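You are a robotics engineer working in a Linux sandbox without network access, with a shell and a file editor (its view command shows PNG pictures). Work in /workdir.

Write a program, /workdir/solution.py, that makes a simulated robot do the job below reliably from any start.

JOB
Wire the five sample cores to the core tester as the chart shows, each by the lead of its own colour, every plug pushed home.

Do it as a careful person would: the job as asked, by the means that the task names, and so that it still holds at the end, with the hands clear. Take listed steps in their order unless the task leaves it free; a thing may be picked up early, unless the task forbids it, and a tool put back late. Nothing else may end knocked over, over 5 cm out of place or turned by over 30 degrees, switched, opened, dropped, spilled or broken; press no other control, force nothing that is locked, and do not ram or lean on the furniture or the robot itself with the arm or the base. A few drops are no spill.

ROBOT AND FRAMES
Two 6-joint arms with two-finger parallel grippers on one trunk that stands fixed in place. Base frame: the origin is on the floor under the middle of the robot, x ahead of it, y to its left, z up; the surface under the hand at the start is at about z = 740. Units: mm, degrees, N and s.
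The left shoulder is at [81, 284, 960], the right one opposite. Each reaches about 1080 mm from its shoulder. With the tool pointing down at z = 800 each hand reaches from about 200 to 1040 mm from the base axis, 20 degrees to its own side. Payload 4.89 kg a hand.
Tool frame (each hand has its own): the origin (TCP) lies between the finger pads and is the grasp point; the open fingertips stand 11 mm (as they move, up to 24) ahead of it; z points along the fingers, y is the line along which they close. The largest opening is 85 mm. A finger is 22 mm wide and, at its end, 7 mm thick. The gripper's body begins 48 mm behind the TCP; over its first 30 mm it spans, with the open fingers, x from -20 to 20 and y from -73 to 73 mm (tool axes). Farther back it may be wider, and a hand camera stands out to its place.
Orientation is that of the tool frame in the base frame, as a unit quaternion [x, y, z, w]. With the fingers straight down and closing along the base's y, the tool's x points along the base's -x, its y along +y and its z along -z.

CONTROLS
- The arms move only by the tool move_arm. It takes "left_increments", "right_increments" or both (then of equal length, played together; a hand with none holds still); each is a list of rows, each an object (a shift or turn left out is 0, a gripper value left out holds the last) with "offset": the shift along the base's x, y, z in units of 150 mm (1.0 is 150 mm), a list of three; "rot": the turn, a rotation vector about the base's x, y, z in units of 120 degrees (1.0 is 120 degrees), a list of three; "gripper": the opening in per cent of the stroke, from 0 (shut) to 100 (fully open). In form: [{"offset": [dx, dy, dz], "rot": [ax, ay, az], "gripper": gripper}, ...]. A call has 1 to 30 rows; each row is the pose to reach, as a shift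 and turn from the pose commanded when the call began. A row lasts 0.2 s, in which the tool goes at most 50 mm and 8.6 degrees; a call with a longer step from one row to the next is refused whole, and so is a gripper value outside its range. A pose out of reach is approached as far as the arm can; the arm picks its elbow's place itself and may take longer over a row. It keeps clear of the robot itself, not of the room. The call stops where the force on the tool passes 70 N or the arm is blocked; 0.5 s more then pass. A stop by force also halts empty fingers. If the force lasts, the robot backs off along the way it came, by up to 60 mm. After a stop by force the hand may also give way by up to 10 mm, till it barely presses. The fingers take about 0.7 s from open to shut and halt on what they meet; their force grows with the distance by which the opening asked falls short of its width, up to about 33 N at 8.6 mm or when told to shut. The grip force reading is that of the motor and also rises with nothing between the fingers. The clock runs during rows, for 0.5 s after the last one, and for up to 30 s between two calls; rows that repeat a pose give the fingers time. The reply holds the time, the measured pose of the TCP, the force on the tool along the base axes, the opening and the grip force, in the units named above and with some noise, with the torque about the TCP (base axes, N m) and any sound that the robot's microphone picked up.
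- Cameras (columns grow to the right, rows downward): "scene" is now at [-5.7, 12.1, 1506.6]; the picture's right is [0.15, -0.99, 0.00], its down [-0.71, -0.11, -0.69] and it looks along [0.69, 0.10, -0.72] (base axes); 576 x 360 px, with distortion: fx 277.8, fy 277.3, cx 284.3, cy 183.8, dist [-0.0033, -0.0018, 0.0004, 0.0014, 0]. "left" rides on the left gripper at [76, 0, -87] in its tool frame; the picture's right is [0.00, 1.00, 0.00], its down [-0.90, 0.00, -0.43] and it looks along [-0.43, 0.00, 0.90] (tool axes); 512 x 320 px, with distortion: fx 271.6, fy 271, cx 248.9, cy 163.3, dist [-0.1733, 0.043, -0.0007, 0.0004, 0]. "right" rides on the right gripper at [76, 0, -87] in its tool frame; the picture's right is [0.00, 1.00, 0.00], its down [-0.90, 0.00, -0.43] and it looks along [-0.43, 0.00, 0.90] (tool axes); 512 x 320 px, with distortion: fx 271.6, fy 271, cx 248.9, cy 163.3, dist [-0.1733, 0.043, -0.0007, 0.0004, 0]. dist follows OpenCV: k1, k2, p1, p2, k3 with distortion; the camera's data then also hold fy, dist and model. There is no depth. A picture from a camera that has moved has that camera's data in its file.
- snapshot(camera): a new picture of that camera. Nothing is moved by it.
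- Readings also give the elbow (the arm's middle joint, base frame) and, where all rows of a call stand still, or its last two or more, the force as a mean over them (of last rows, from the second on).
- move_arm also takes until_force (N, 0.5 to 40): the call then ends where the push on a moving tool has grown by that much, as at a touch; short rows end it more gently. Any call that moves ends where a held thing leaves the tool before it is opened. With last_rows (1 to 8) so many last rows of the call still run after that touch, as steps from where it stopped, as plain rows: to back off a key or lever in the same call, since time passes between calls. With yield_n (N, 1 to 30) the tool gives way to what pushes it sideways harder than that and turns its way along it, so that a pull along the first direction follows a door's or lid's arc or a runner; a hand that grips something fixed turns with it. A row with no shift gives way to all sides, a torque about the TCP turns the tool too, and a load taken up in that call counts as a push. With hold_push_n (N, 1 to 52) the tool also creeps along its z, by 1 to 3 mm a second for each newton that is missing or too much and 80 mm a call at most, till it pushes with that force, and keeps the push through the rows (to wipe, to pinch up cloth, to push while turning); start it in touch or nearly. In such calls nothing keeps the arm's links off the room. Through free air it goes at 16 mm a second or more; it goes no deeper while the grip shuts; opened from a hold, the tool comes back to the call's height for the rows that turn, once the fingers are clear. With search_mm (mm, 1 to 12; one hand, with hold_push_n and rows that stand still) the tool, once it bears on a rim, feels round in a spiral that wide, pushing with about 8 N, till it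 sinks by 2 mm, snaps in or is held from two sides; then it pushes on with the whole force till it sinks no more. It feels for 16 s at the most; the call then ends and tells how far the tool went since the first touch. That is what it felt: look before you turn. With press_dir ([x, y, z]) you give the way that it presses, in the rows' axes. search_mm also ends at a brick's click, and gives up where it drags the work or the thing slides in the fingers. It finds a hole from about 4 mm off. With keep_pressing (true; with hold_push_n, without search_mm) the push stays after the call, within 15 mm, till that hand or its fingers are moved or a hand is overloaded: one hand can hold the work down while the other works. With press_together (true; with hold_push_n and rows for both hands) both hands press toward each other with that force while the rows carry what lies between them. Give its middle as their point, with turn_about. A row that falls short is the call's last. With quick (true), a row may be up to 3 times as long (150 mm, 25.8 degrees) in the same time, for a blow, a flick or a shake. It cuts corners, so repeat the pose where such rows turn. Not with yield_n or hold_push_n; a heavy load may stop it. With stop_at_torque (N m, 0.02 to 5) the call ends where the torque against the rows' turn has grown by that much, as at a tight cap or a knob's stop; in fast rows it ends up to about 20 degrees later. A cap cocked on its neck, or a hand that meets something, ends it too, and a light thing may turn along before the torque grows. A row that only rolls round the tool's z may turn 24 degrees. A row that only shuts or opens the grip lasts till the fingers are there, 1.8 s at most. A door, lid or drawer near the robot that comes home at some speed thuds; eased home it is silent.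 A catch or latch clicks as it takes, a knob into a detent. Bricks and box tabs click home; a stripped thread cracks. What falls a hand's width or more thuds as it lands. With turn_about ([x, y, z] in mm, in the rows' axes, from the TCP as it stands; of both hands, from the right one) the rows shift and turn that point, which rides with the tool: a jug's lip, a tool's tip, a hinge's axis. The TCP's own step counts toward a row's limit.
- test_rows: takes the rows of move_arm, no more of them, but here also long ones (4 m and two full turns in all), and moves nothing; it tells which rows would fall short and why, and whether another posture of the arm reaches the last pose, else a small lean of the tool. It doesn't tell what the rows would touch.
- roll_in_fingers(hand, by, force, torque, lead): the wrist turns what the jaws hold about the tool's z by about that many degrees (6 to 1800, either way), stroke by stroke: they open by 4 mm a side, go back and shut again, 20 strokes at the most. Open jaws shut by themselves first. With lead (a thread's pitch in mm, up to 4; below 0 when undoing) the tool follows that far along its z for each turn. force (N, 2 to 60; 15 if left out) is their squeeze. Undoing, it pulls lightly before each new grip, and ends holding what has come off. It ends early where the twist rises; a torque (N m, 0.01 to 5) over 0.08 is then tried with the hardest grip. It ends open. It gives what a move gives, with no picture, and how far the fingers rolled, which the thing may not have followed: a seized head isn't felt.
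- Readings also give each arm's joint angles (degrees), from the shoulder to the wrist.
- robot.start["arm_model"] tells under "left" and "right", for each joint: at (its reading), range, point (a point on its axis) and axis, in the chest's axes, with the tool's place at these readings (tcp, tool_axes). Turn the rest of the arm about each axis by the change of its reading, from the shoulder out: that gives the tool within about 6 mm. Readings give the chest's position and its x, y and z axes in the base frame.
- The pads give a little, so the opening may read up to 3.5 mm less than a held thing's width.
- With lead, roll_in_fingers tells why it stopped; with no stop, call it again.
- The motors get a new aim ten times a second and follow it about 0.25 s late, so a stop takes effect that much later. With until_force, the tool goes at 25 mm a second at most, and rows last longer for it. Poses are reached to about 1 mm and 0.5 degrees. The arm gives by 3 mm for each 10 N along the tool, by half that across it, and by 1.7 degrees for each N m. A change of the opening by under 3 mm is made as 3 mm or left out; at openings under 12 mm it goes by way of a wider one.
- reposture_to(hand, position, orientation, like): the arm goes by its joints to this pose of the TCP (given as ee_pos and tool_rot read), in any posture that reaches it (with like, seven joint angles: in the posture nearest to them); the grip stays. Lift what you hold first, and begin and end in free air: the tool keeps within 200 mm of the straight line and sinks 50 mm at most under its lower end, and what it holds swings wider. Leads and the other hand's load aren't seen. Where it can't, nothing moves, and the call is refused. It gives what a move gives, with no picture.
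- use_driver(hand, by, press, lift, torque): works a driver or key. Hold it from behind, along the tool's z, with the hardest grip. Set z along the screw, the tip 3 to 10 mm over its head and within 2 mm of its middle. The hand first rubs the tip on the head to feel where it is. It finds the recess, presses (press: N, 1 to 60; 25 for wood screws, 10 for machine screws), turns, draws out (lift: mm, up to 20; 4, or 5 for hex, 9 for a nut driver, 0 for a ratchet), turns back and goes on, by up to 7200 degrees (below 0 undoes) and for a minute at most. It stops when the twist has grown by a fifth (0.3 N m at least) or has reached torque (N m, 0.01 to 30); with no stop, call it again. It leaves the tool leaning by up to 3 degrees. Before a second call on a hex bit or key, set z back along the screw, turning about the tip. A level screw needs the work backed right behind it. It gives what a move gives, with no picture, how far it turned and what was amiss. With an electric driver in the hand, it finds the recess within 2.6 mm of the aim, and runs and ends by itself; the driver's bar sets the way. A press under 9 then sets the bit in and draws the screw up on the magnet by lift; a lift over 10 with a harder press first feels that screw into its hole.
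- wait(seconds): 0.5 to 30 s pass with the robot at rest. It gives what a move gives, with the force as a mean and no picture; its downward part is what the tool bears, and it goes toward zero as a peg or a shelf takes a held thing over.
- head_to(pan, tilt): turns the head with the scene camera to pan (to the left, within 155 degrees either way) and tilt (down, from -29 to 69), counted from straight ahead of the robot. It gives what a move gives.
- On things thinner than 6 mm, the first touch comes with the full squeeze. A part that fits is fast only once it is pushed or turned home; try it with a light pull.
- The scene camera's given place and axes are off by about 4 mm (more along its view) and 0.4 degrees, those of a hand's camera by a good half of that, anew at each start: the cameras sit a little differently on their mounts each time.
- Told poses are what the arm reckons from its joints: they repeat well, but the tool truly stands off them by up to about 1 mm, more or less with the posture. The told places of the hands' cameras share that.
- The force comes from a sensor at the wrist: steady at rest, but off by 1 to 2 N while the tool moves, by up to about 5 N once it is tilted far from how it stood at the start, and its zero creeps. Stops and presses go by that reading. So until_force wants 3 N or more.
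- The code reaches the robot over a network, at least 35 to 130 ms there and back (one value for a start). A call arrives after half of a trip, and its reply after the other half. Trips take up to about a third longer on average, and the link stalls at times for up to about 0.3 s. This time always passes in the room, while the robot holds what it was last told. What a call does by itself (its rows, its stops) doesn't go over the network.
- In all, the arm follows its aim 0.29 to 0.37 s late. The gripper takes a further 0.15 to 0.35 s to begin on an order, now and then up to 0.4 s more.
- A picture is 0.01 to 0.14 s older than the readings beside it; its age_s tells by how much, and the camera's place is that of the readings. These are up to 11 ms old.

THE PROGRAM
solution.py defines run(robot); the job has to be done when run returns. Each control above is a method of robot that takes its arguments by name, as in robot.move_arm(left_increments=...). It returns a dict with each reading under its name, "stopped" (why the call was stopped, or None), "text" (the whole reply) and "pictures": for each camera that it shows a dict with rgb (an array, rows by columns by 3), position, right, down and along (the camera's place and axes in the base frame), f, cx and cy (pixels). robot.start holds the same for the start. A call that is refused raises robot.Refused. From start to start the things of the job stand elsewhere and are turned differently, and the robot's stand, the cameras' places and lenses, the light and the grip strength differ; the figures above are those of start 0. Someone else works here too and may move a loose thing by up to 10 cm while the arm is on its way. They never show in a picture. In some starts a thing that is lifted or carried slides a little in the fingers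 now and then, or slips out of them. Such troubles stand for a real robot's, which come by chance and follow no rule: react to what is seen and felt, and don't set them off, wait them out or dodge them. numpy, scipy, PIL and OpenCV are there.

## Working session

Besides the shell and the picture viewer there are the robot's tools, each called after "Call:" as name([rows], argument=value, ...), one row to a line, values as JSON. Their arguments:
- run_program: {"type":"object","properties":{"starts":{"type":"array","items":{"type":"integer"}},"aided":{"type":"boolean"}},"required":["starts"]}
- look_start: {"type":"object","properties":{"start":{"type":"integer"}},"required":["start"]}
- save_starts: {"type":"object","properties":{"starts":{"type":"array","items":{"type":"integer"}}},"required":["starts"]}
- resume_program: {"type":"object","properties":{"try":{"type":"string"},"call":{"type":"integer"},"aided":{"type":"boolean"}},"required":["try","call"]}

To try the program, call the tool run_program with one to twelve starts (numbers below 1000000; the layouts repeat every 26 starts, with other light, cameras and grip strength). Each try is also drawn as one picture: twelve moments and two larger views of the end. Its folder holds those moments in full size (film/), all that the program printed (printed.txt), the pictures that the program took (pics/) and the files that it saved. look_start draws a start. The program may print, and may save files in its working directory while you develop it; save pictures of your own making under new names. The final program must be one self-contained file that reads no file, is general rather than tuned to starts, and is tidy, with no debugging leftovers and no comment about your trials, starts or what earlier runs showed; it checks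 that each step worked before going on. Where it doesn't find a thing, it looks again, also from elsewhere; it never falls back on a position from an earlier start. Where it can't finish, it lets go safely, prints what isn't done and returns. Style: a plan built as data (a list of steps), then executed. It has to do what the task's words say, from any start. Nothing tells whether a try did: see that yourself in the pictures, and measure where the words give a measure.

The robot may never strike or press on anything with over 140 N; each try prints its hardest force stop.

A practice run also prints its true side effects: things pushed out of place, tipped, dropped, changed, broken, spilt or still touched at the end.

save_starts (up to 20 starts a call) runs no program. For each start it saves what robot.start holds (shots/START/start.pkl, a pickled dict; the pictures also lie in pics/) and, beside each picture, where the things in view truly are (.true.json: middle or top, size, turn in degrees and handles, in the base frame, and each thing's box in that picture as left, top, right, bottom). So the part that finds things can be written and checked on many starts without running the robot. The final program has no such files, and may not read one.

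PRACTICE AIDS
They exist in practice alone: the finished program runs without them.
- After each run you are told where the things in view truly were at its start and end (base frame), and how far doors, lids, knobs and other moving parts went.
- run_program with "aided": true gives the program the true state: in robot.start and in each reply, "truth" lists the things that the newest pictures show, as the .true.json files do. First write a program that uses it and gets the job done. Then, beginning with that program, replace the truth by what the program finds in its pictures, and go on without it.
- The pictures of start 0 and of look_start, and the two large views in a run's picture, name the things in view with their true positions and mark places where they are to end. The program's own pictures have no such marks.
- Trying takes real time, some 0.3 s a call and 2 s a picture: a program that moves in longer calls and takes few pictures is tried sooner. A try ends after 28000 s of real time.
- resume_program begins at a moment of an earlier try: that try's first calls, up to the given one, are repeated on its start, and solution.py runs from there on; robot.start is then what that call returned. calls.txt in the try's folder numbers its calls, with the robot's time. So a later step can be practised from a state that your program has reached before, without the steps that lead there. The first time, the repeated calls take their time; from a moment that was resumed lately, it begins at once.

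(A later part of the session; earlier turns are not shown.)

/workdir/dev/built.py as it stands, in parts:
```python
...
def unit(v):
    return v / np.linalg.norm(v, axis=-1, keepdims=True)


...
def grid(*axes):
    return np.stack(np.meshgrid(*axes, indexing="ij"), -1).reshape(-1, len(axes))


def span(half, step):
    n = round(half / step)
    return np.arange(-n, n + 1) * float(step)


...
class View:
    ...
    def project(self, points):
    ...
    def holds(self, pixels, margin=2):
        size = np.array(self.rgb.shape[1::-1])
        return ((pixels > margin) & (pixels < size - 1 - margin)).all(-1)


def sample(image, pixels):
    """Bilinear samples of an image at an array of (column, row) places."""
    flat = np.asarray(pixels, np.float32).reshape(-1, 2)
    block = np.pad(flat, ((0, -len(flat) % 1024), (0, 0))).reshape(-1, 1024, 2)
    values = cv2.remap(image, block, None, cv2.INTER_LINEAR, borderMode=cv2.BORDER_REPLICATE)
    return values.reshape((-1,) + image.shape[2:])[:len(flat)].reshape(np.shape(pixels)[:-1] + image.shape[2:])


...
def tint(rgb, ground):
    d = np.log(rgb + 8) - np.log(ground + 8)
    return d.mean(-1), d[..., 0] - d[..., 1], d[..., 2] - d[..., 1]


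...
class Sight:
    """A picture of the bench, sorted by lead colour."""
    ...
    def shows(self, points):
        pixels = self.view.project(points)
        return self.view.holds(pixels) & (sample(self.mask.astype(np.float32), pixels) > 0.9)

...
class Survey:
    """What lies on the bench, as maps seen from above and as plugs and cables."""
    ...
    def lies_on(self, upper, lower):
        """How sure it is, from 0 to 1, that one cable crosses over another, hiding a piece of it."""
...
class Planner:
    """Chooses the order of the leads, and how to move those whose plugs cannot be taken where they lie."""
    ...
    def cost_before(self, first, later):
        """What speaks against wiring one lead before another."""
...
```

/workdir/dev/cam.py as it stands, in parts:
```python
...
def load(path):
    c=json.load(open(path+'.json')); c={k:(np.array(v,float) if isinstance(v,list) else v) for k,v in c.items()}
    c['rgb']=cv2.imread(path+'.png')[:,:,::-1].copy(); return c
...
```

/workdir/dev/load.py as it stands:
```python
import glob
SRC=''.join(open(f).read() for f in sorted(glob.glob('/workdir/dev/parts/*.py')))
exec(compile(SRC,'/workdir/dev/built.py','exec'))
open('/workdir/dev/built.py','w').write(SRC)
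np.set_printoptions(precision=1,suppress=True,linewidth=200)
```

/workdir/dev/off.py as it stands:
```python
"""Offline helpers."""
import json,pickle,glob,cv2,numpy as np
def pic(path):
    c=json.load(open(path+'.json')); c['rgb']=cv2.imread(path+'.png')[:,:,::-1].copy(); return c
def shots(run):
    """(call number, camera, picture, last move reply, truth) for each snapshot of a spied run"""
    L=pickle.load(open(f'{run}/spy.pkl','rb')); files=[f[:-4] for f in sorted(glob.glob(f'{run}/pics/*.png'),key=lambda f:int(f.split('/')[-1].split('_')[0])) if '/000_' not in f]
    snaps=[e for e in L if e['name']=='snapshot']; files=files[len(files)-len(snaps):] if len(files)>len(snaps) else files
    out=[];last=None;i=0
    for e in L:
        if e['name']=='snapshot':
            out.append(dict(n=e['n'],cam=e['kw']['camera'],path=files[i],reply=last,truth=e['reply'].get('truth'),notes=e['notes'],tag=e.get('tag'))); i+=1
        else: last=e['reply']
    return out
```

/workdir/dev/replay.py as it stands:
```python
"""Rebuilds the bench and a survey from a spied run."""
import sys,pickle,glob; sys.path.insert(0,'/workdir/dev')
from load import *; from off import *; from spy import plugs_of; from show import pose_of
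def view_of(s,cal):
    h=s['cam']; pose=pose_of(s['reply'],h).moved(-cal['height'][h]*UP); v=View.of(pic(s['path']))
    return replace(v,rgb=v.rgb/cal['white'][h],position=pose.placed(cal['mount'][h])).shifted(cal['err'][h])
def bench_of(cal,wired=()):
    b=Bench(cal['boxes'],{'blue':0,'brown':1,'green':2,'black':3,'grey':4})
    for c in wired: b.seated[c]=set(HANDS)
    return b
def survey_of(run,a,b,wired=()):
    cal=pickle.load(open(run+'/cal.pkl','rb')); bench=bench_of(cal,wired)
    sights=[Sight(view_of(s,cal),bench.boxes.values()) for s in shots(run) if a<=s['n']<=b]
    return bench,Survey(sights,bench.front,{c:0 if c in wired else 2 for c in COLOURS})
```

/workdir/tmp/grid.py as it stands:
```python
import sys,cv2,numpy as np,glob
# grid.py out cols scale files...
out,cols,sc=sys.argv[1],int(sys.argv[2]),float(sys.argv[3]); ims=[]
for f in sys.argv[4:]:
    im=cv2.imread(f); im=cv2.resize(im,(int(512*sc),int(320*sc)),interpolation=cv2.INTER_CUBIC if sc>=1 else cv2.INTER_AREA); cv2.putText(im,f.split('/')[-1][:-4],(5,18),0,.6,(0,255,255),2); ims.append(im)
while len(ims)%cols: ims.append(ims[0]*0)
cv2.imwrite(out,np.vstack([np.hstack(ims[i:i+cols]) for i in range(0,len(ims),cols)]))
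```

View /workdir/tmp/g.png

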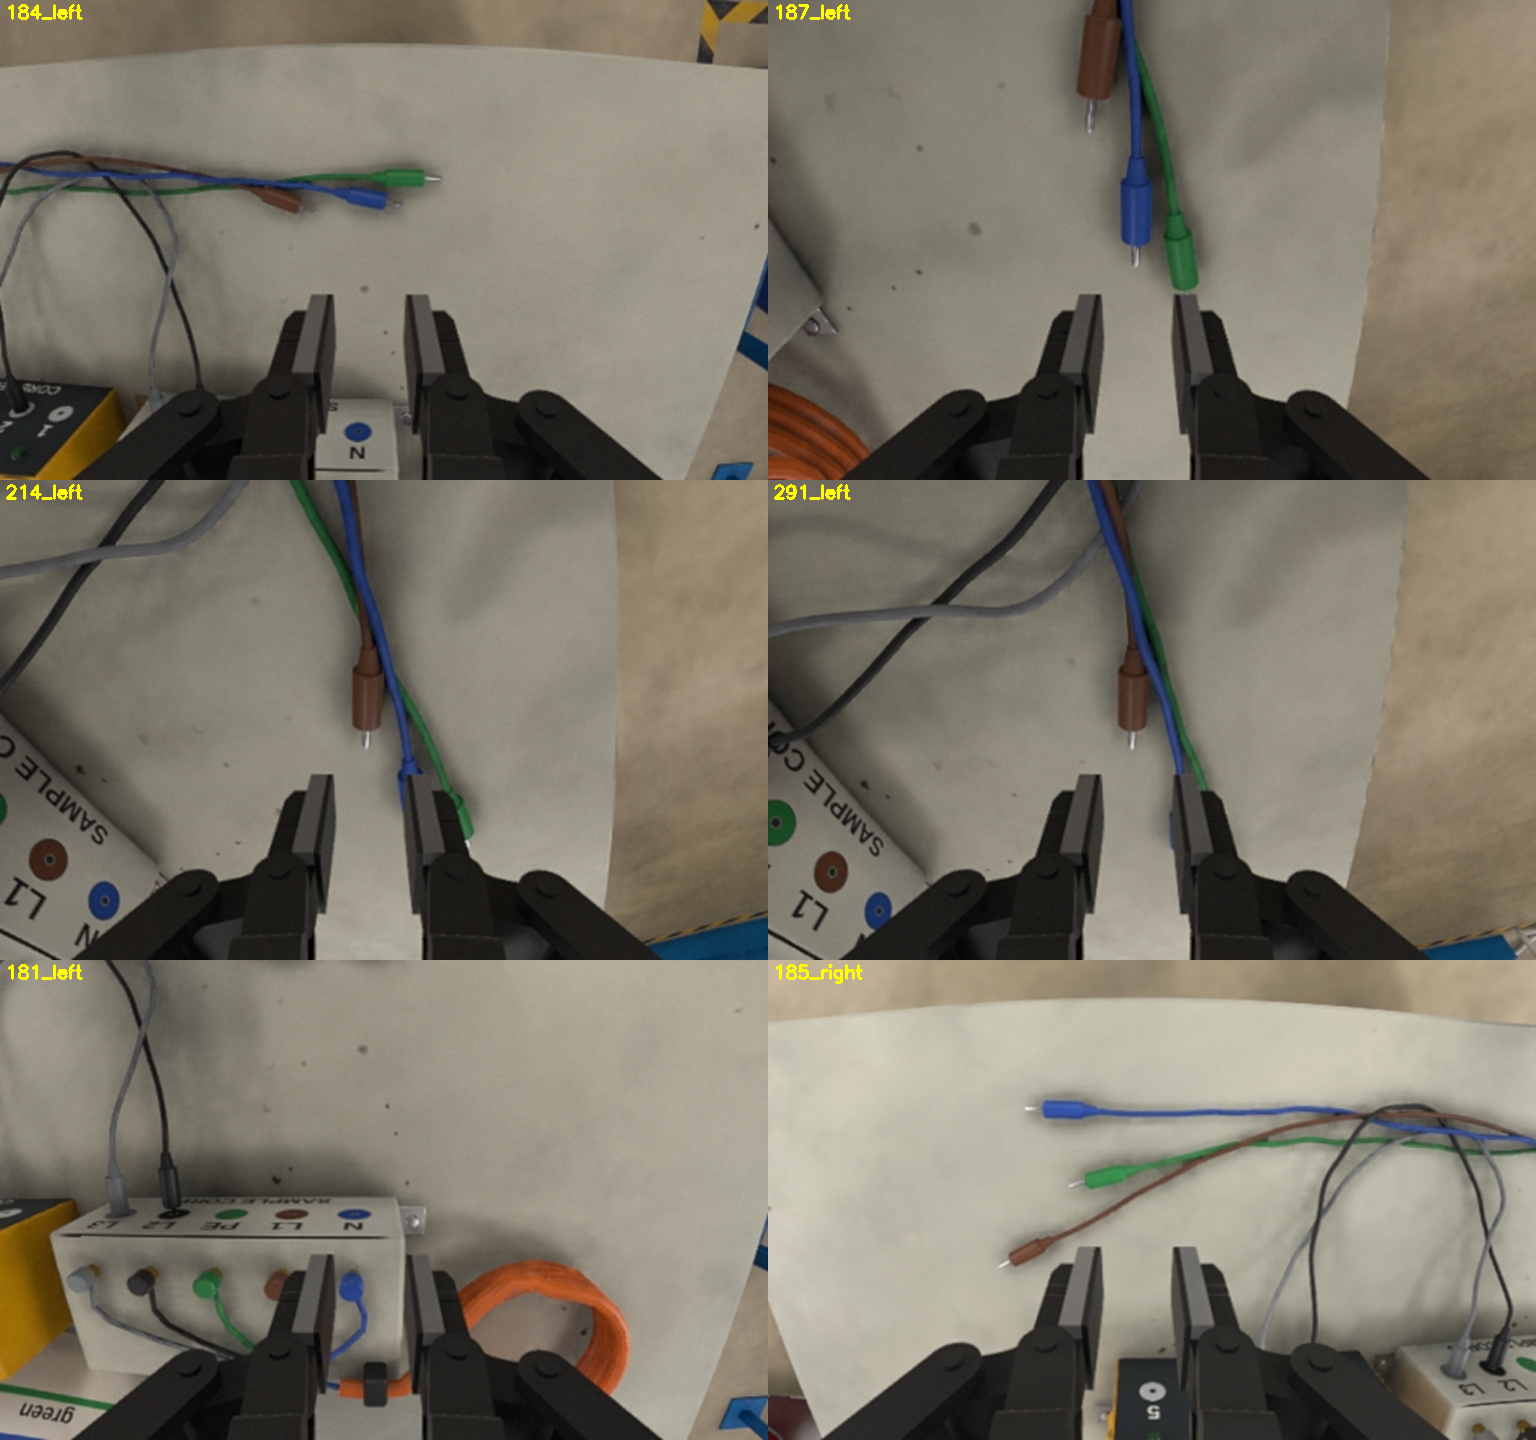

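```bash
cd /workdir; python - <<'E'
import sys,pickle; sys.path.insert(0,'dev')
from off import shots
from replay import *
P=[s['path']+'.png' for s in shots('runs/018_start199') if s['n'] in (110,111,125,126,128,129)]
import subprocess; subprocess.run(['python','tmp/grid.py','tmp/g.png','2','1.2']+P)
for a,b,w in ((23,29,()),(67,73,('black',)),(105,111,('black','blue'))):
    bench,sv=survey_of('runs/018_start199',a,b,w); pl=Planner(bench,sv)
    print(pl.order,{(u,l):round(sv.lies_on(u,l),2) for u,l in permutations(pl.loose,2) if sv.lies_on(u,l)})
    print('  ',{(u[:4],l[:4]):round(float(pl.cost_before(u,l)),1) for u,l in permutations(pl.loose,2)})
E
```

```text
('black', 'blue', 'brown', 'grey', 'green') {('brown', 'grey'): 1.0, ('black', 'blue'): 0.44, ('blue', 'black'): 0.56}
   {('brow', 'blac'): 4.7, ('brow', 'grey'): 0.2, ('brow', 'blue'): 3.0, ('brow', 'gree'): 0.3, ('blac', 'brow'): 0.3, ('blac', 'grey'): 0.1, ('blac', 'blue'): 6.4, ('blac', 'gree'): 0.4, ('grey', 'brow'): 6.3, ('grey', 'blac'): 2.1, ('grey', 'blue'): 3.0, ('grey', 'gree'): 0.4, ('blue', 'brow'): 1.4, ('blue', 'blac'): 8.0, ('blue', 'grey'): 1.5, ('blue', 'gree'): 0.6, ('gree', 'brow'): 1.3, ('gree', 'blac'): 5.1, ('gree', 'grey'): 1.0, ('gree', 'blue'): 5.4}
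('blue', 'grey', 'brown', 'green') {('brown', 'grey'): 0.33, ('grey', 'brown'): 0.67, ('blue', 'brown'): 1.0, ('blue', 'grey'): 1.0, ('blue', 'green'): 1.0}
   {('brow', 'grey'): 4.2, ('brow', 'blue'): 9.0, ('brow', 'gree'): 0.3, ('grey', 'brow'): 2.3, ('grey', 'blue'): 11.5, ('grey', 'gree'): 0.4, ('blue', 'brow'): 1.9, ('blue', 'grey'): 1.5, ('blue', 'gree'): 1.1, ('gree', 'brow'): 1.3, ('gree', 'grey'): 1.0, ('gree', 'blue'): 8.9}
('brown', 'grey', 'green') {('brown', 'grey'): 0.95, ('grey', 'brown'): 0.05}
   {('brow', 'grey'): 0.5, ('brow', 'gree'): 0.3, ('grey', 'brow'): 6.1, ('grey', 'gree'): 0.4, ('gree', 'brow'): 1.3, ('gree', 'grey'): 1.0}
```

View /workdir/tmp/g.png

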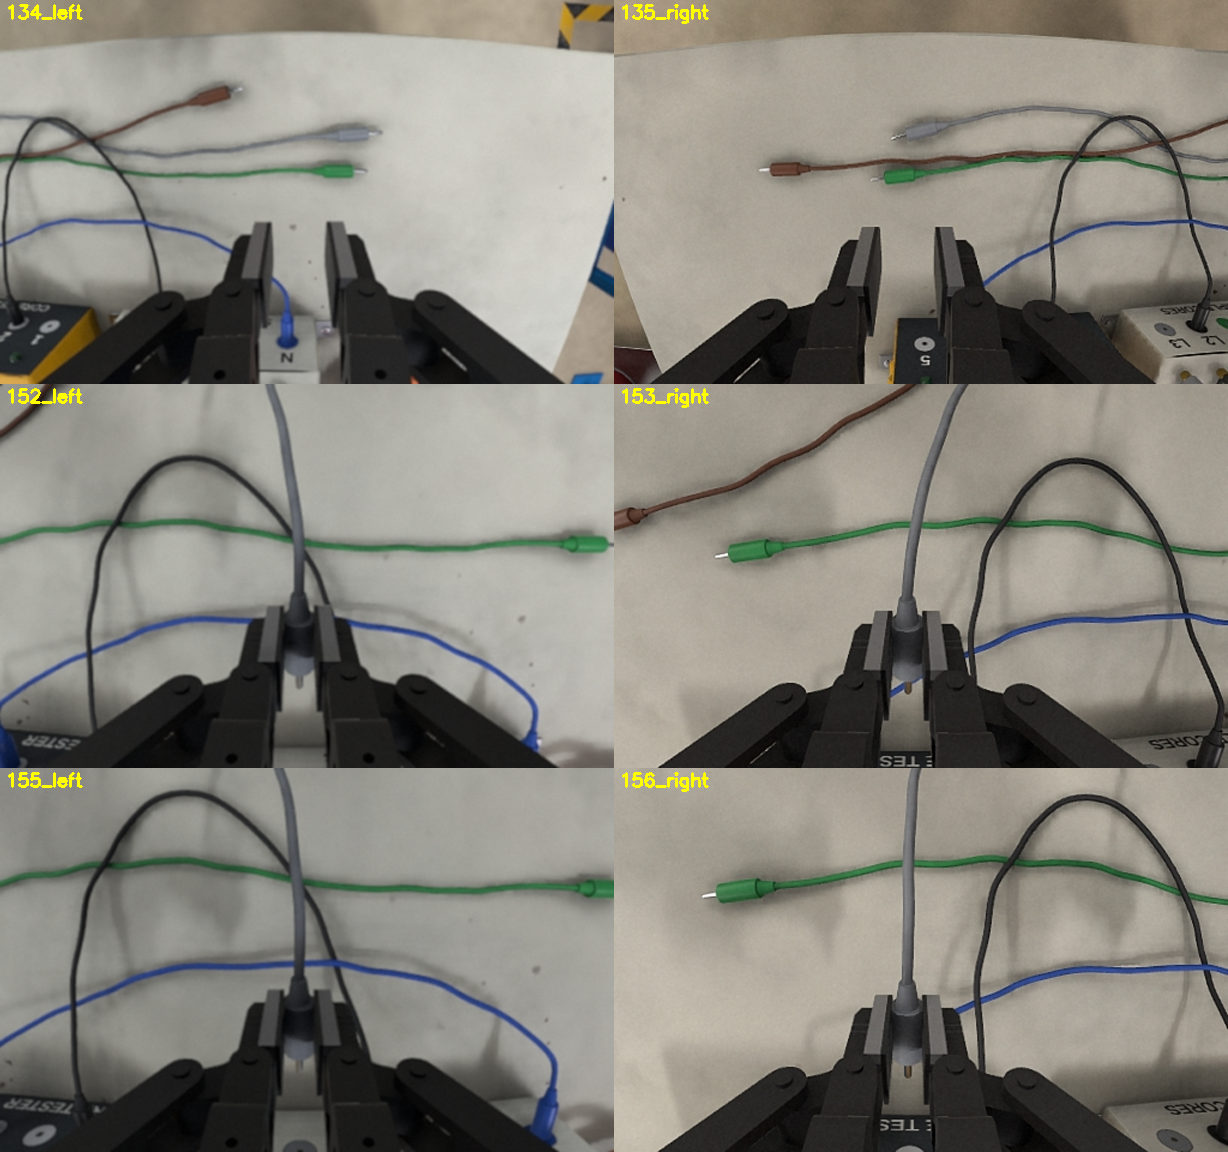

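```bash
cd /workdir; cat dev/off.py; cat > tmp/cross_data.py <<'E'
import sys,pickle,glob,re; sys.path.insert(0,'dev')
from replay import *
from multiprocessing import Pool
def do(run):
    cal=pickle.load(open(run+'/cal.pkl','rb')); L=pickle.load(open(run+'/spy.pkl','rb')); tags={e['n']:e['tag'] for e in L}
    groups=[]
    for s in shots(run):
        if tags[s['n']].endswith('survey_bench'):
            if groups and s['n']-groups[-1][-1]['n']<=2 and len(groups[-1])<4: groups[-1].append(s)
            else: groups.append([s])
    out=[]
    for g in groups:
        if len(g)<4 or abs(g[0]['reply']['left_ee_pos'][0]-852)>10: continue
        bench=bench_of(cal); views=[view_of(s,cal) for s in g]; sights=[Sight(v,bench.boxes.values()) for v in views]
        sv=Survey(sights,bench.front,{c:2 for c in COLOURS})
        for a,b in combinations(sv.cables,2):
            if cdist(sv.cables[a],sv.cables[b]).min()<3:
                out.append(dict(run=run,n=g[0]['n'],a=a,b=b,A=sv.cables[a],B=sv.cables[b],old=sv.lies_on(a,b),shots=[{k:s[k] for k in('path','cam','reply','n')} for s in g]))
    return out
if __name__=='__main__':
    runs=[r for r in sorted(glob.glob('runs/01[4678]_*'))]
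    with Pool(2) as p: D=sum(p.map(do,runs,1),[])
    pickle.dump(D,open('tmp/cross.pkl','wb')); print(len(D))
E
time python tmp/cross_data.py; python - <<'E'
import pickle,collections
D=pickle.load(open('/workdir/tmp/cross.pkl','rb')); G=collections.defaultdict(list)
for d in D: G[d['run'][5:],d['a'],d['b']].append(round(d['old'],1))
import numpy as np
v=np.array([d['old'] for d in D]); print(np.histogram(v,[0,.05,.2,.4,.6,.8,.95,1.01])[0])
for k,v in G.items():
    if max(v)-min(v)>.3 or any(.15<x<.85 for x in v): print(k,v)
E
```

```text
"""Offline helpers."""
import json,pickle,glob,cv2,numpy as np
def pic(path):
    c=json.load(open(path+'.json')); c['rgb']=cv2.imread(path+'.png')[:,:,::-1].copy(); return c
def shots(run):
    """(call number, camera, picture, last move reply, truth) for each snapshot of a spied run"""
    L=pickle.load(open(f'{run}/spy.pkl','rb')); files=[f[:-4] for f in sorted(glob.glob(f'{run}/pics/*.png'),key=lambda f:int(f.split('/')[-1].split('_')[0])) if '/000_' not in f]
    snaps=[e for e in L if e['name']=='snapshot']; files=files[len(files)-len(snaps):] if len(files)>len(snaps) else files
    out=[];last=None;i=0
    for e in L:
        if e['name']=='snapshot':
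            out.append(dict(n=e['n'],cam=e['kw']['camera'],path=files[i],reply=last,truth=e['reply'].get('truth'),notes=e['notes'],tag=e.get('tag'))); i+=1
        else: last=e['reply']
    return out
180
[71  3  7  2  0  1 96]
('014_start12', 'brown', 'blue') [1.0, 1.0, 1.0, 1.0, 0.0, 0.0, 0.2, 0.2, 0.2, 0.0, 0.0, 0.3, 0.2, 0.0]
('014_start5', 'brown', 'blue') [1.0, 1.0, 1.0, 1.0, 0.3, 0.2]
('014_start5', 'grey', 'blue') [1.0, 1.0, 0.5, 0.9]
('017_start6', 'black', 'blue') [1.0, 0.1, 0.0, 0.4]
('018_start199', 'brown', 'grey') [1.0, 0.3, 1.0]
('018_start199', 'black', 'blue') [0.4]
real	2m44.491s
user	4m42.266s
sys	0m39.357s
```

```bash
cd /workdir; cat > tmp/cross_est.py <<'E'
import sys,pickle; sys.path.insert(0,'dev')
from replay import *
D=pickle.load(open('tmp/cross.pkl','rb')); CAL={}; 
def views(d):
    cal=CAL.setdefault(d['run'],pickle.load(open(d['run']+'/cal.pkl','rb')))
    return [view_of(s,cal) for s in d['shots']]
def spot(d):
    M=cdist(d['A'],d['B']); return d['A'][np.unravel_index(M.argmin(),M.shape)[0]]
def gap(view,cable,other,colour):
    """how badly the cable is interrupted where it meets the other"""
    apart=cdist(cable,other).min(1); near=apart<4
    along=unit(np.gradient(cv2.GaussianBlur(cable,(1,0),0,sigmaY=3,borderType=cv2.BORDER_REPLICATE),axis=0))
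    pts=cable[:,None]+span(3,0.5)[:,None]*np.cross(UP,along)[:,None]
    px=view.project(pts); ok=view.holds(px).all(1)&(px[...,1]<0.585*320).all(1)
    if not ok[near].all(): return None
    sh=np.log(sample(view.rgb,px)+12); 
    ref=ok&(apart>7); ref&=cdist(cable,cable[near]).min(1)<np.sort(cdist(cable,cable[near]).min(1)[ref])[:30][-1]
    pure=np.median(sh[ref,6],axis=0); W=lambda x:np.stack([.5*x.mean(-1),x[...,0]-x[...,1],x[...,2]-x[...,1]],-1)
    miss=np.linalg.norm(W(sh-pure),axis=-1).min(1)
    return miss[near].max()-np.median(miss[ref]),W(pure)
if __name__=='__main__':
  crops=[]
  for i,d in enumerate(D):
    V=views(d); E=[]
    for v in V:
        try: ga,gb=gap(v,d['A'],d['B'],d['a']),gap(v,d['B'],d['A'],d['b'])
        except IndexError: continue
        if ga and gb: E.append((gb[0]-ga[0])/np.linalg.norm(ga[1]-gb[1]))
    m=np.mean(E) if E else 0
    if .05<d['old']<.95 or abs(m)<.12 or (m>0)!=(d['old']>.5):
        print(i,d['run'][5:],d['n'],d['a'],d['b'],round(d['old'],2),np.round(E,2))
        P=spot(d); v=min((v for v in V if v.project(P)[1]<180 and v.holds(v.project(P))),key=lambda v:np.linalg.norm(v.position-P))
        c=cv2.resize(cv2.getRectSubPix(v.rgb,(80,40),tuple(map(float,v.project(P)))),None,fx=4,fy=4,interpolation=cv2.INTER_CUBIC)[...,::-1].clip(0,255).astype(np.uint8).copy()
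        cv2.putText(c,f"{i} {d['a']}/{d['b']} {d['old']:.1f} {m:.2f}",(3,14),0,.5,(0,0,255),1); crops.append(c)
  crops+=[crops[0]*0]*(-len(crops)%4); cv2.imwrite('tmp/g.png',np.vstack([np.hstack(crops[i:i+4]) for i in range(0,len(crops),4)]))
E
python tmp/cross_est.py
```

```text
0 014_start12 25 brown black 0.0 [0.1]
6 014_start12 64 blue green 1.0 [-0.]
13 014_start12 134 brown blue 0.0 []
14 014_start12 134 brown green 1.0 []
15 014_start12 134 blue green 1.0 []
16 014_start12 150 brown blue 0.03 [0.4]
17 014_start12 150 brown green 1.0 []
19 014_start12 162 brown blue 0.23 [0.4]
20 014_start12 162 brown green 1.0 []
22 014_start12 174 brown blue 0.21 [0.3]
23 014_start12 174 brown green 1.0 []
25 014_start12 186 brown blue 0.17 [0.4]
26 014_start12 186 brown green 1.0 []
28 014_start12 202 brown blue 0.0 [0.2]
29 014_start12 202 brown green 1.0 [0.]
31 014_start12 218 brown blue 0.0 [0.2]
32 014_start12 218 brown green 1.0 [-0.8]
33 014_start12 218 blue green 1.0 [-0.]
34 014_start12 230 brown blue 0.25 [0.3]
35 014_start12 230 brown green 1.0 [-0.6]
36 014_start12 230 blue green 1.0 [-0.4]
37 014_start12 246 brown blue 0.16 [ 0.2 -0.5]
38 014_start12 246 brown green 1.0 [ 0.5 -0.9 -0.1]
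40 014_start12 263 brown blue 0.0 [0.3 0.2 0.2]
55 014_start5 44 black grey 1.0 [-0.1 -0.8]
59 014_start5 60 grey blue 0.5 [nan 0.7 0.6 0.5]
61 014_start5 93 grey blue 0.95 [nan 0.6 0.1 0.7]
62 014_start5 131 brown blue 0.29 []
63 014_start5 147 brown blue 0.22 []
72 016_start0 86 black blue 1.0 []
77 016_start0 209 blue green 1.0 []
91 016_start13 61 brown black 0.0 [ 0.4 -0.4]
92 016_start13 61 black grey 1.0 [-0.6  0.5]
106 017_start3 37 black grey 1.0 [0.1 0.2]
108 017_start6 41 black blue 0.15 [-0.   0.2 -0.1 -0.1]
109 017_start6 57 black blue 0.0 [-0.   0.2 -0.  -0.2]
111 017_start6 95 black blue 0.37 [ 0.   0.2 -0.  -0.2]
119 017_start9 25 black blue 0.0 [-0.  -0.1]
138 018_start171 25 grey green 0.0 [-0.4  0.4]
141 018_start171 79 grey green 0.0 [-0.2  0.3]
145 018_start199 25 black blue 0.44 [-0.3]
146 018_start199 69 brown grey 0.33 [-0.5  0. ]
160 018_start308 63 brown grey 1.0 [ 0.2  0.2 -0.1]
numpy/_core/fromnumeric.py:3860: RuntimeWarning: Mean of empty slice.
  return _methods._mean(a, axis=axis, dtype=dtype,
numpy/_core/_methods.py:136: RuntimeWarning: invalid value encountered in divide
  ret = um.true_divide(
numpy/_core/_methods.py:144: RuntimeWarning: invalid value encountered in divide
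  ret = ret.dtype.type(ret / rcount)
```

View /workdir/tmp/g.png

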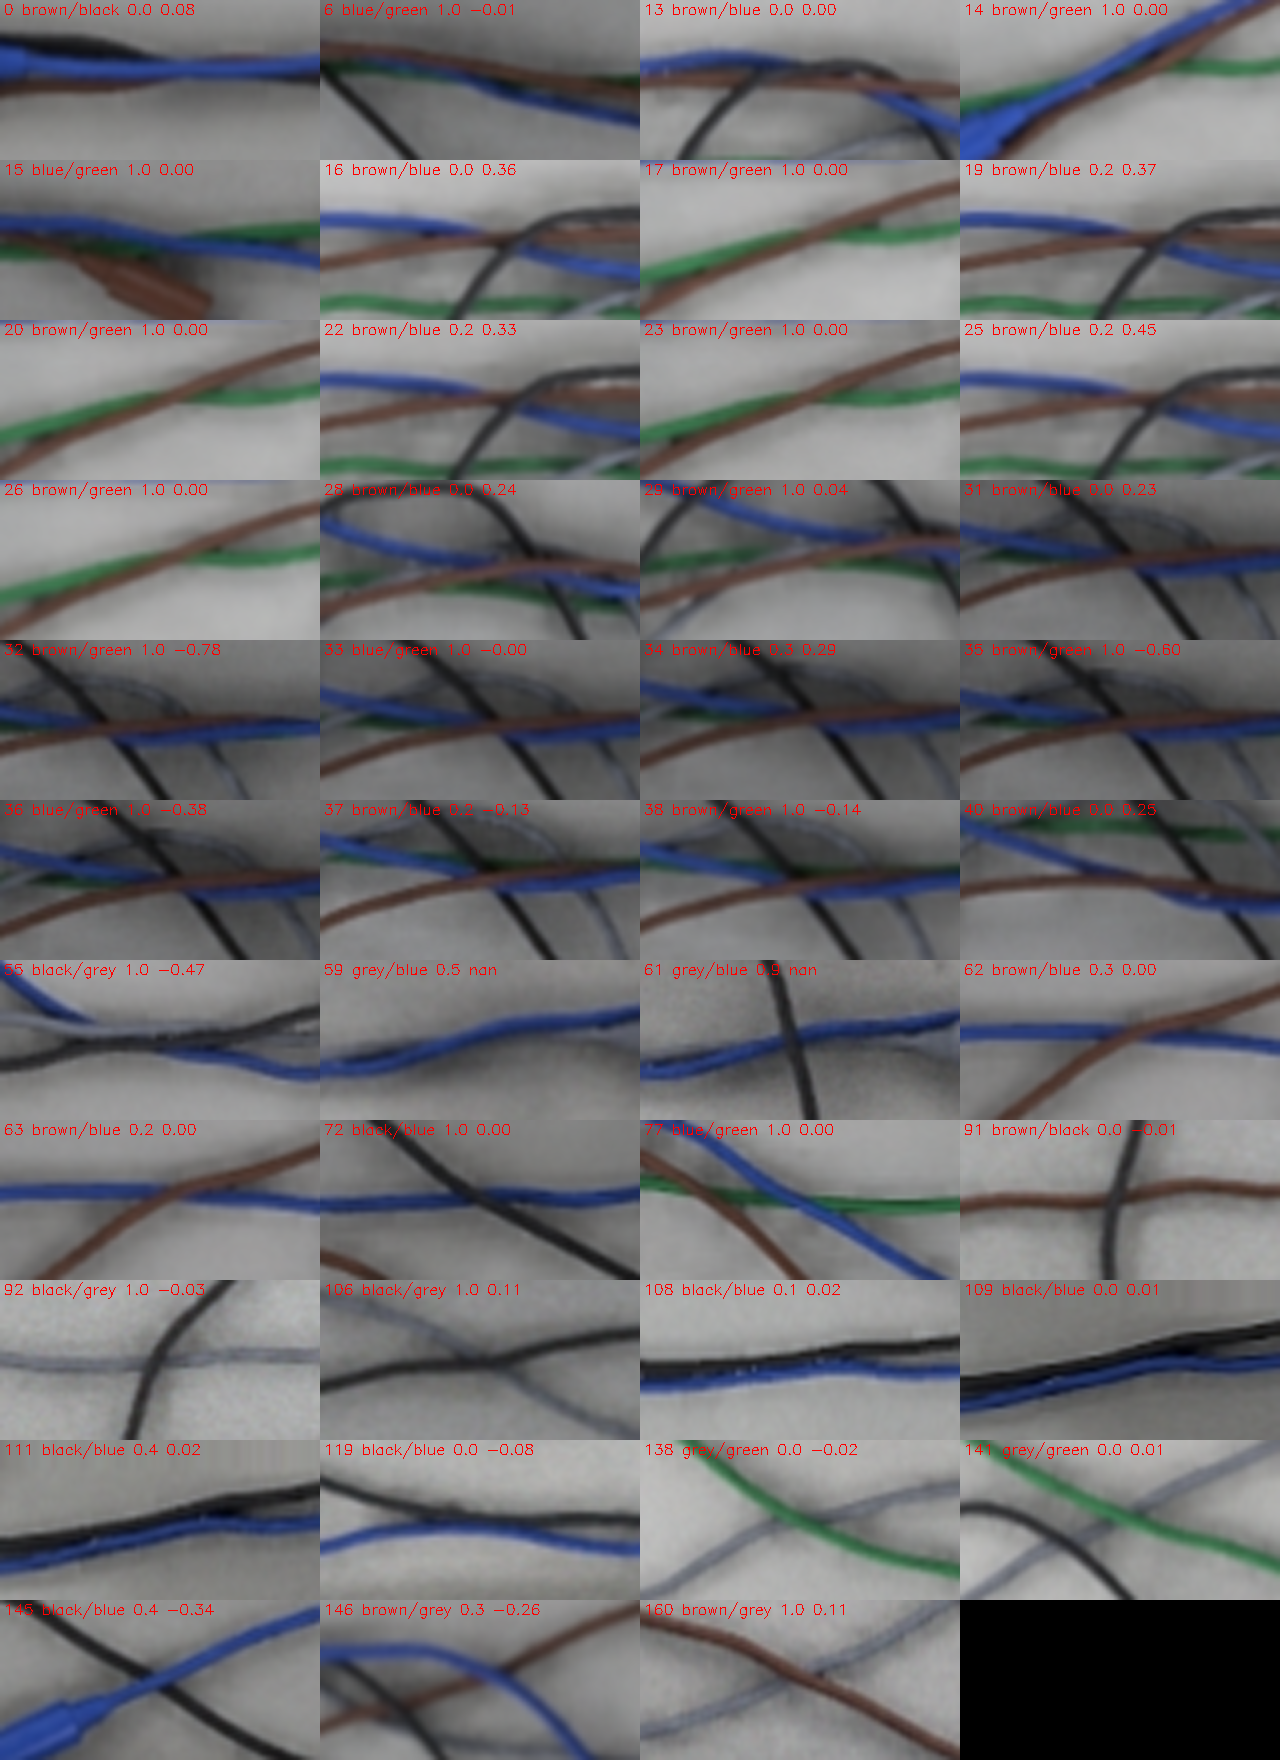

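```bash
cd /workdir; cat > tmp/cross_est2.py <<'E'
import sys,pickle; sys.path.insert(0,'dev'); sys.path.insert(0,'tmp')
from cross_est import *
def tints(view,bench):
    s=Sight(view,bench.boxes.values()); mask=s.mask
    window=np.ones((int(18*s.scale)*2+1,)*2,np.uint8); rgb=view.rgb
    ground=cv2.erode(np.where(mask,cv2.dilate(rgb.mean(2)*mask,window),np.float32(255)),window)
    return s,np.stack(tint(rgb,ground[...,None]),-1).astype(np.float32)
cache={}; crops=[]
for i,d in enumerate(D):
    key=(d['run'],d['n'])
    if key not in cache:
        V=views(d); cache={key:[tints(v,bench_of(CAL[d['run']])) for v in V]}
    S=cache[key]
    def at(P):
        k=np.array([s.shows(P)/np.linalg.norm(P-s.view.position,axis=-1) for s,_ in S]).argmax(0)
        return np.array([sample(t,s.view.project(P)) for s,t in S])[k,np.arange(len(P))]*[.5,1,1]
    a,b=at(d['A']),at(d['B']); near=cdist(d['A'],d['B'])<3; ca,cb=np.median(a,0),np.median(b,0)
    f=lambda x:(x-(ca+cb)/2)@(ca-cb)/((ca-cb)@(ca-cb))*2
    m=f(b[near.any(0)]).max()+f(a[near.any(1)]).min(); d['new']=m
    if .05<d['old']<.95 or abs(m)<.3 or (m>0)!=(d['old']>.5):
        V=[s.view for s,_ in S]; P=spot(d); v=min((v for v in V if v.project(P)[1]<180 and v.holds(v.project(P))),key=lambda v:np.linalg.norm(v.position-P))
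        c=cv2.resize(cv2.getRectSubPix(v.rgb,(80,30),tuple(map(float,v.project(P)))),None,fx=4,fy=4,interpolation=cv2.INTER_CUBIC)[...,::-1].clip(0,255).astype(np.uint8).copy()
        cv2.putText(c,f"{i} {d['a']}/{d['b']} {d['old']:.1f} {m:.2f}",(3,14),0,.5,(0,0,255),1); crops.append(c)
print(len(crops)); crops+=[crops[0]*0]*(-len(crops)%4); cv2.imwrite('tmp/g.png',np.vstack([np.hstack(crops[i:i+4]) for i in range(0,len(crops),4)]))
E
python tmp/cross_est2.py
```

```text
16
```

View /workdir/tmp/g.png

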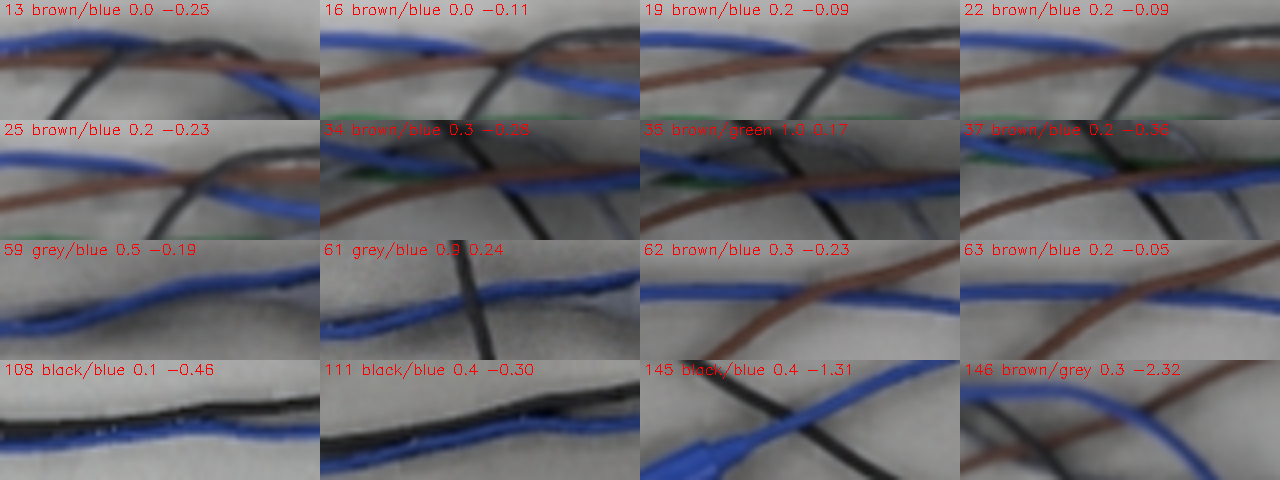

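```bash
cd /workdir; python - <<'E'
s=open('tmp/cross_est2.py').read()
s=s.replace("    a,b=at(d['A']),at(d['B']);","    from scipy.ndimage import gaussian_filter1d as G\n    d['A'],d['B']=(G(d[k],SIG,axis=0,mode='nearest')+ZZ*UP for k in 'AB')\n    a,b=at(d['A']),at(d['B']);").replace("cache={}; crops","SIG,ZZ=map(float,sys.argv[1:3]); cache={}; crops")
s=s.replace("    if .05<d['old']","    if i in (13,16,25,34,37,40,62,63,146,55,106,160): print(i,round(m,2),end='; ')\n    if .05<d['old']")
open('tmp/cross_est3.py','w').write(s)
E
python tmp/cross_est3.py 3 2 & python tmp/cross_est3.py 5 0; wait; python - <<'E'
import sys,pickle; sys.path.insert(0,'dev'); sys.path.insert(0,'tmp')
from cross_est import *
ims=[]
for i in (62,63,16,40):
    d=D[i]; V=views(d); P=spot(d); v=min((v for v in V if v.project(P)[1]<180 and v.holds(v.project(P))),key=lambda v:np.linalg.norm(v.position-P))
    c0=v.project(P); c=cv2.resize(cv2.getRectSubPix(v.rgb,(60,30),tuple(map(float,c0))),None,fx=10,fy=10,interpolation=cv2.INTER_NEAREST)[...,::-1].clip(0,255).astype(np.uint8).copy()
    for k,col in (('A',(0,0,255)),('B',(255,255,0))):
        for q in (v.project(d[k])-c0+[30,15])*10: cv2.circle(c,tuple(map(int,q)),2,col,-1)
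    ims.append(c)
cv2.imwrite('tmp/g.png',np.vstack([np.hstack(ims[:2]),np.hstack(ims[2:])]))
E
```

```text
13 -0.14; 16 -0.22; 25 -0.26; 34 -0.43; 37 -0.29; 40 0.33; 55 0.67; 62 -0.23; 63 -0.06; 106 1.81; 13 -0.21; 16 -0.15; 25 -0.16; 34 -0.41; 37 -0.4; 40 -0.23; 55 1.51; 62 -0.2; 63 -0.13; 106 1.88; Traceback (most recent call last):
  File "/workdir/tmp/cross_est3.py", line 21, in <module>
    m=f(b[near.any(0)]).max()+f(a[near.any(1)]).min(); d['new']=m
      ~~~~~~~~~~~~~~~~~~~~~^^
    return umr_maximum(a, axis, None, out, keepdims, initial, where)
ValueError: zero-size array to reduction operation maximum which has no identity
Traceback (most recent call last):
  File "/workdir/tmp/cross_est3.py", line 21, in <module>
    m=f(b[near.any(0)]).max()+f(a[near.any(1)]).min(); d['new']=m
      ~~~~~~~~~~~~~~~~~~~~~^^
ValueError: zero-size array to reduction operation maximum which has no identity
```

View /workdir/tmp/g.png

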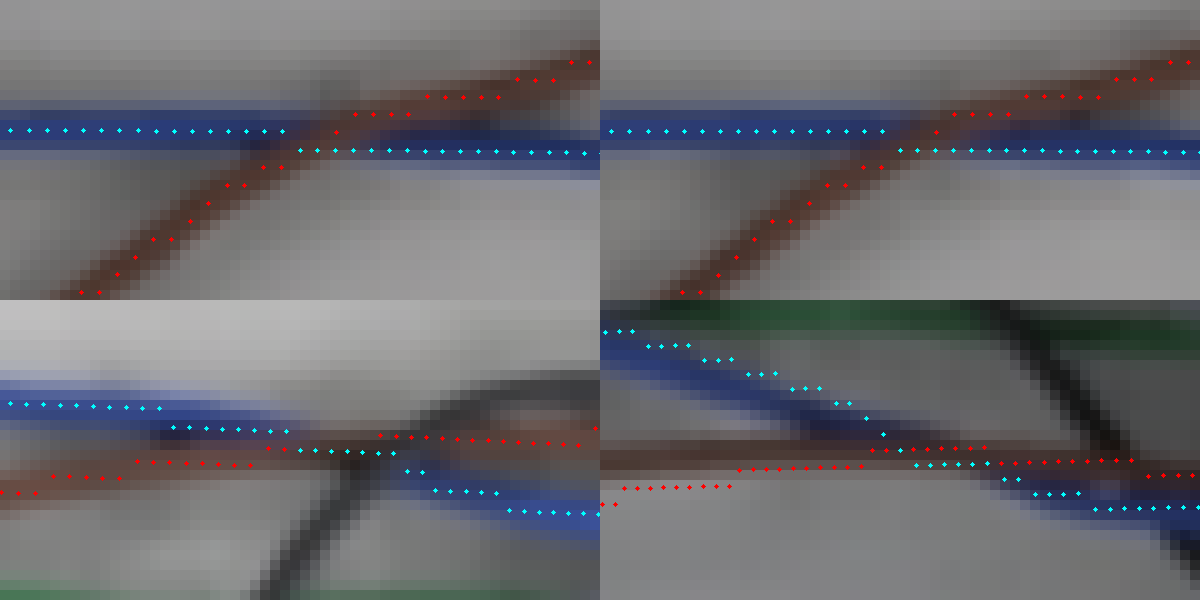

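```bash
cd /workdir; ls; wc -l dev/parts/*.py
```

```text
dev
pics
runs
shots
solution.py
start0
tmp
  522 dev/parts/1_vision.py
  145 dev/parts/3_motion.py
  282 dev/parts/4_plan.py
  503 dev/parts/5_job.py
 1452 total
```

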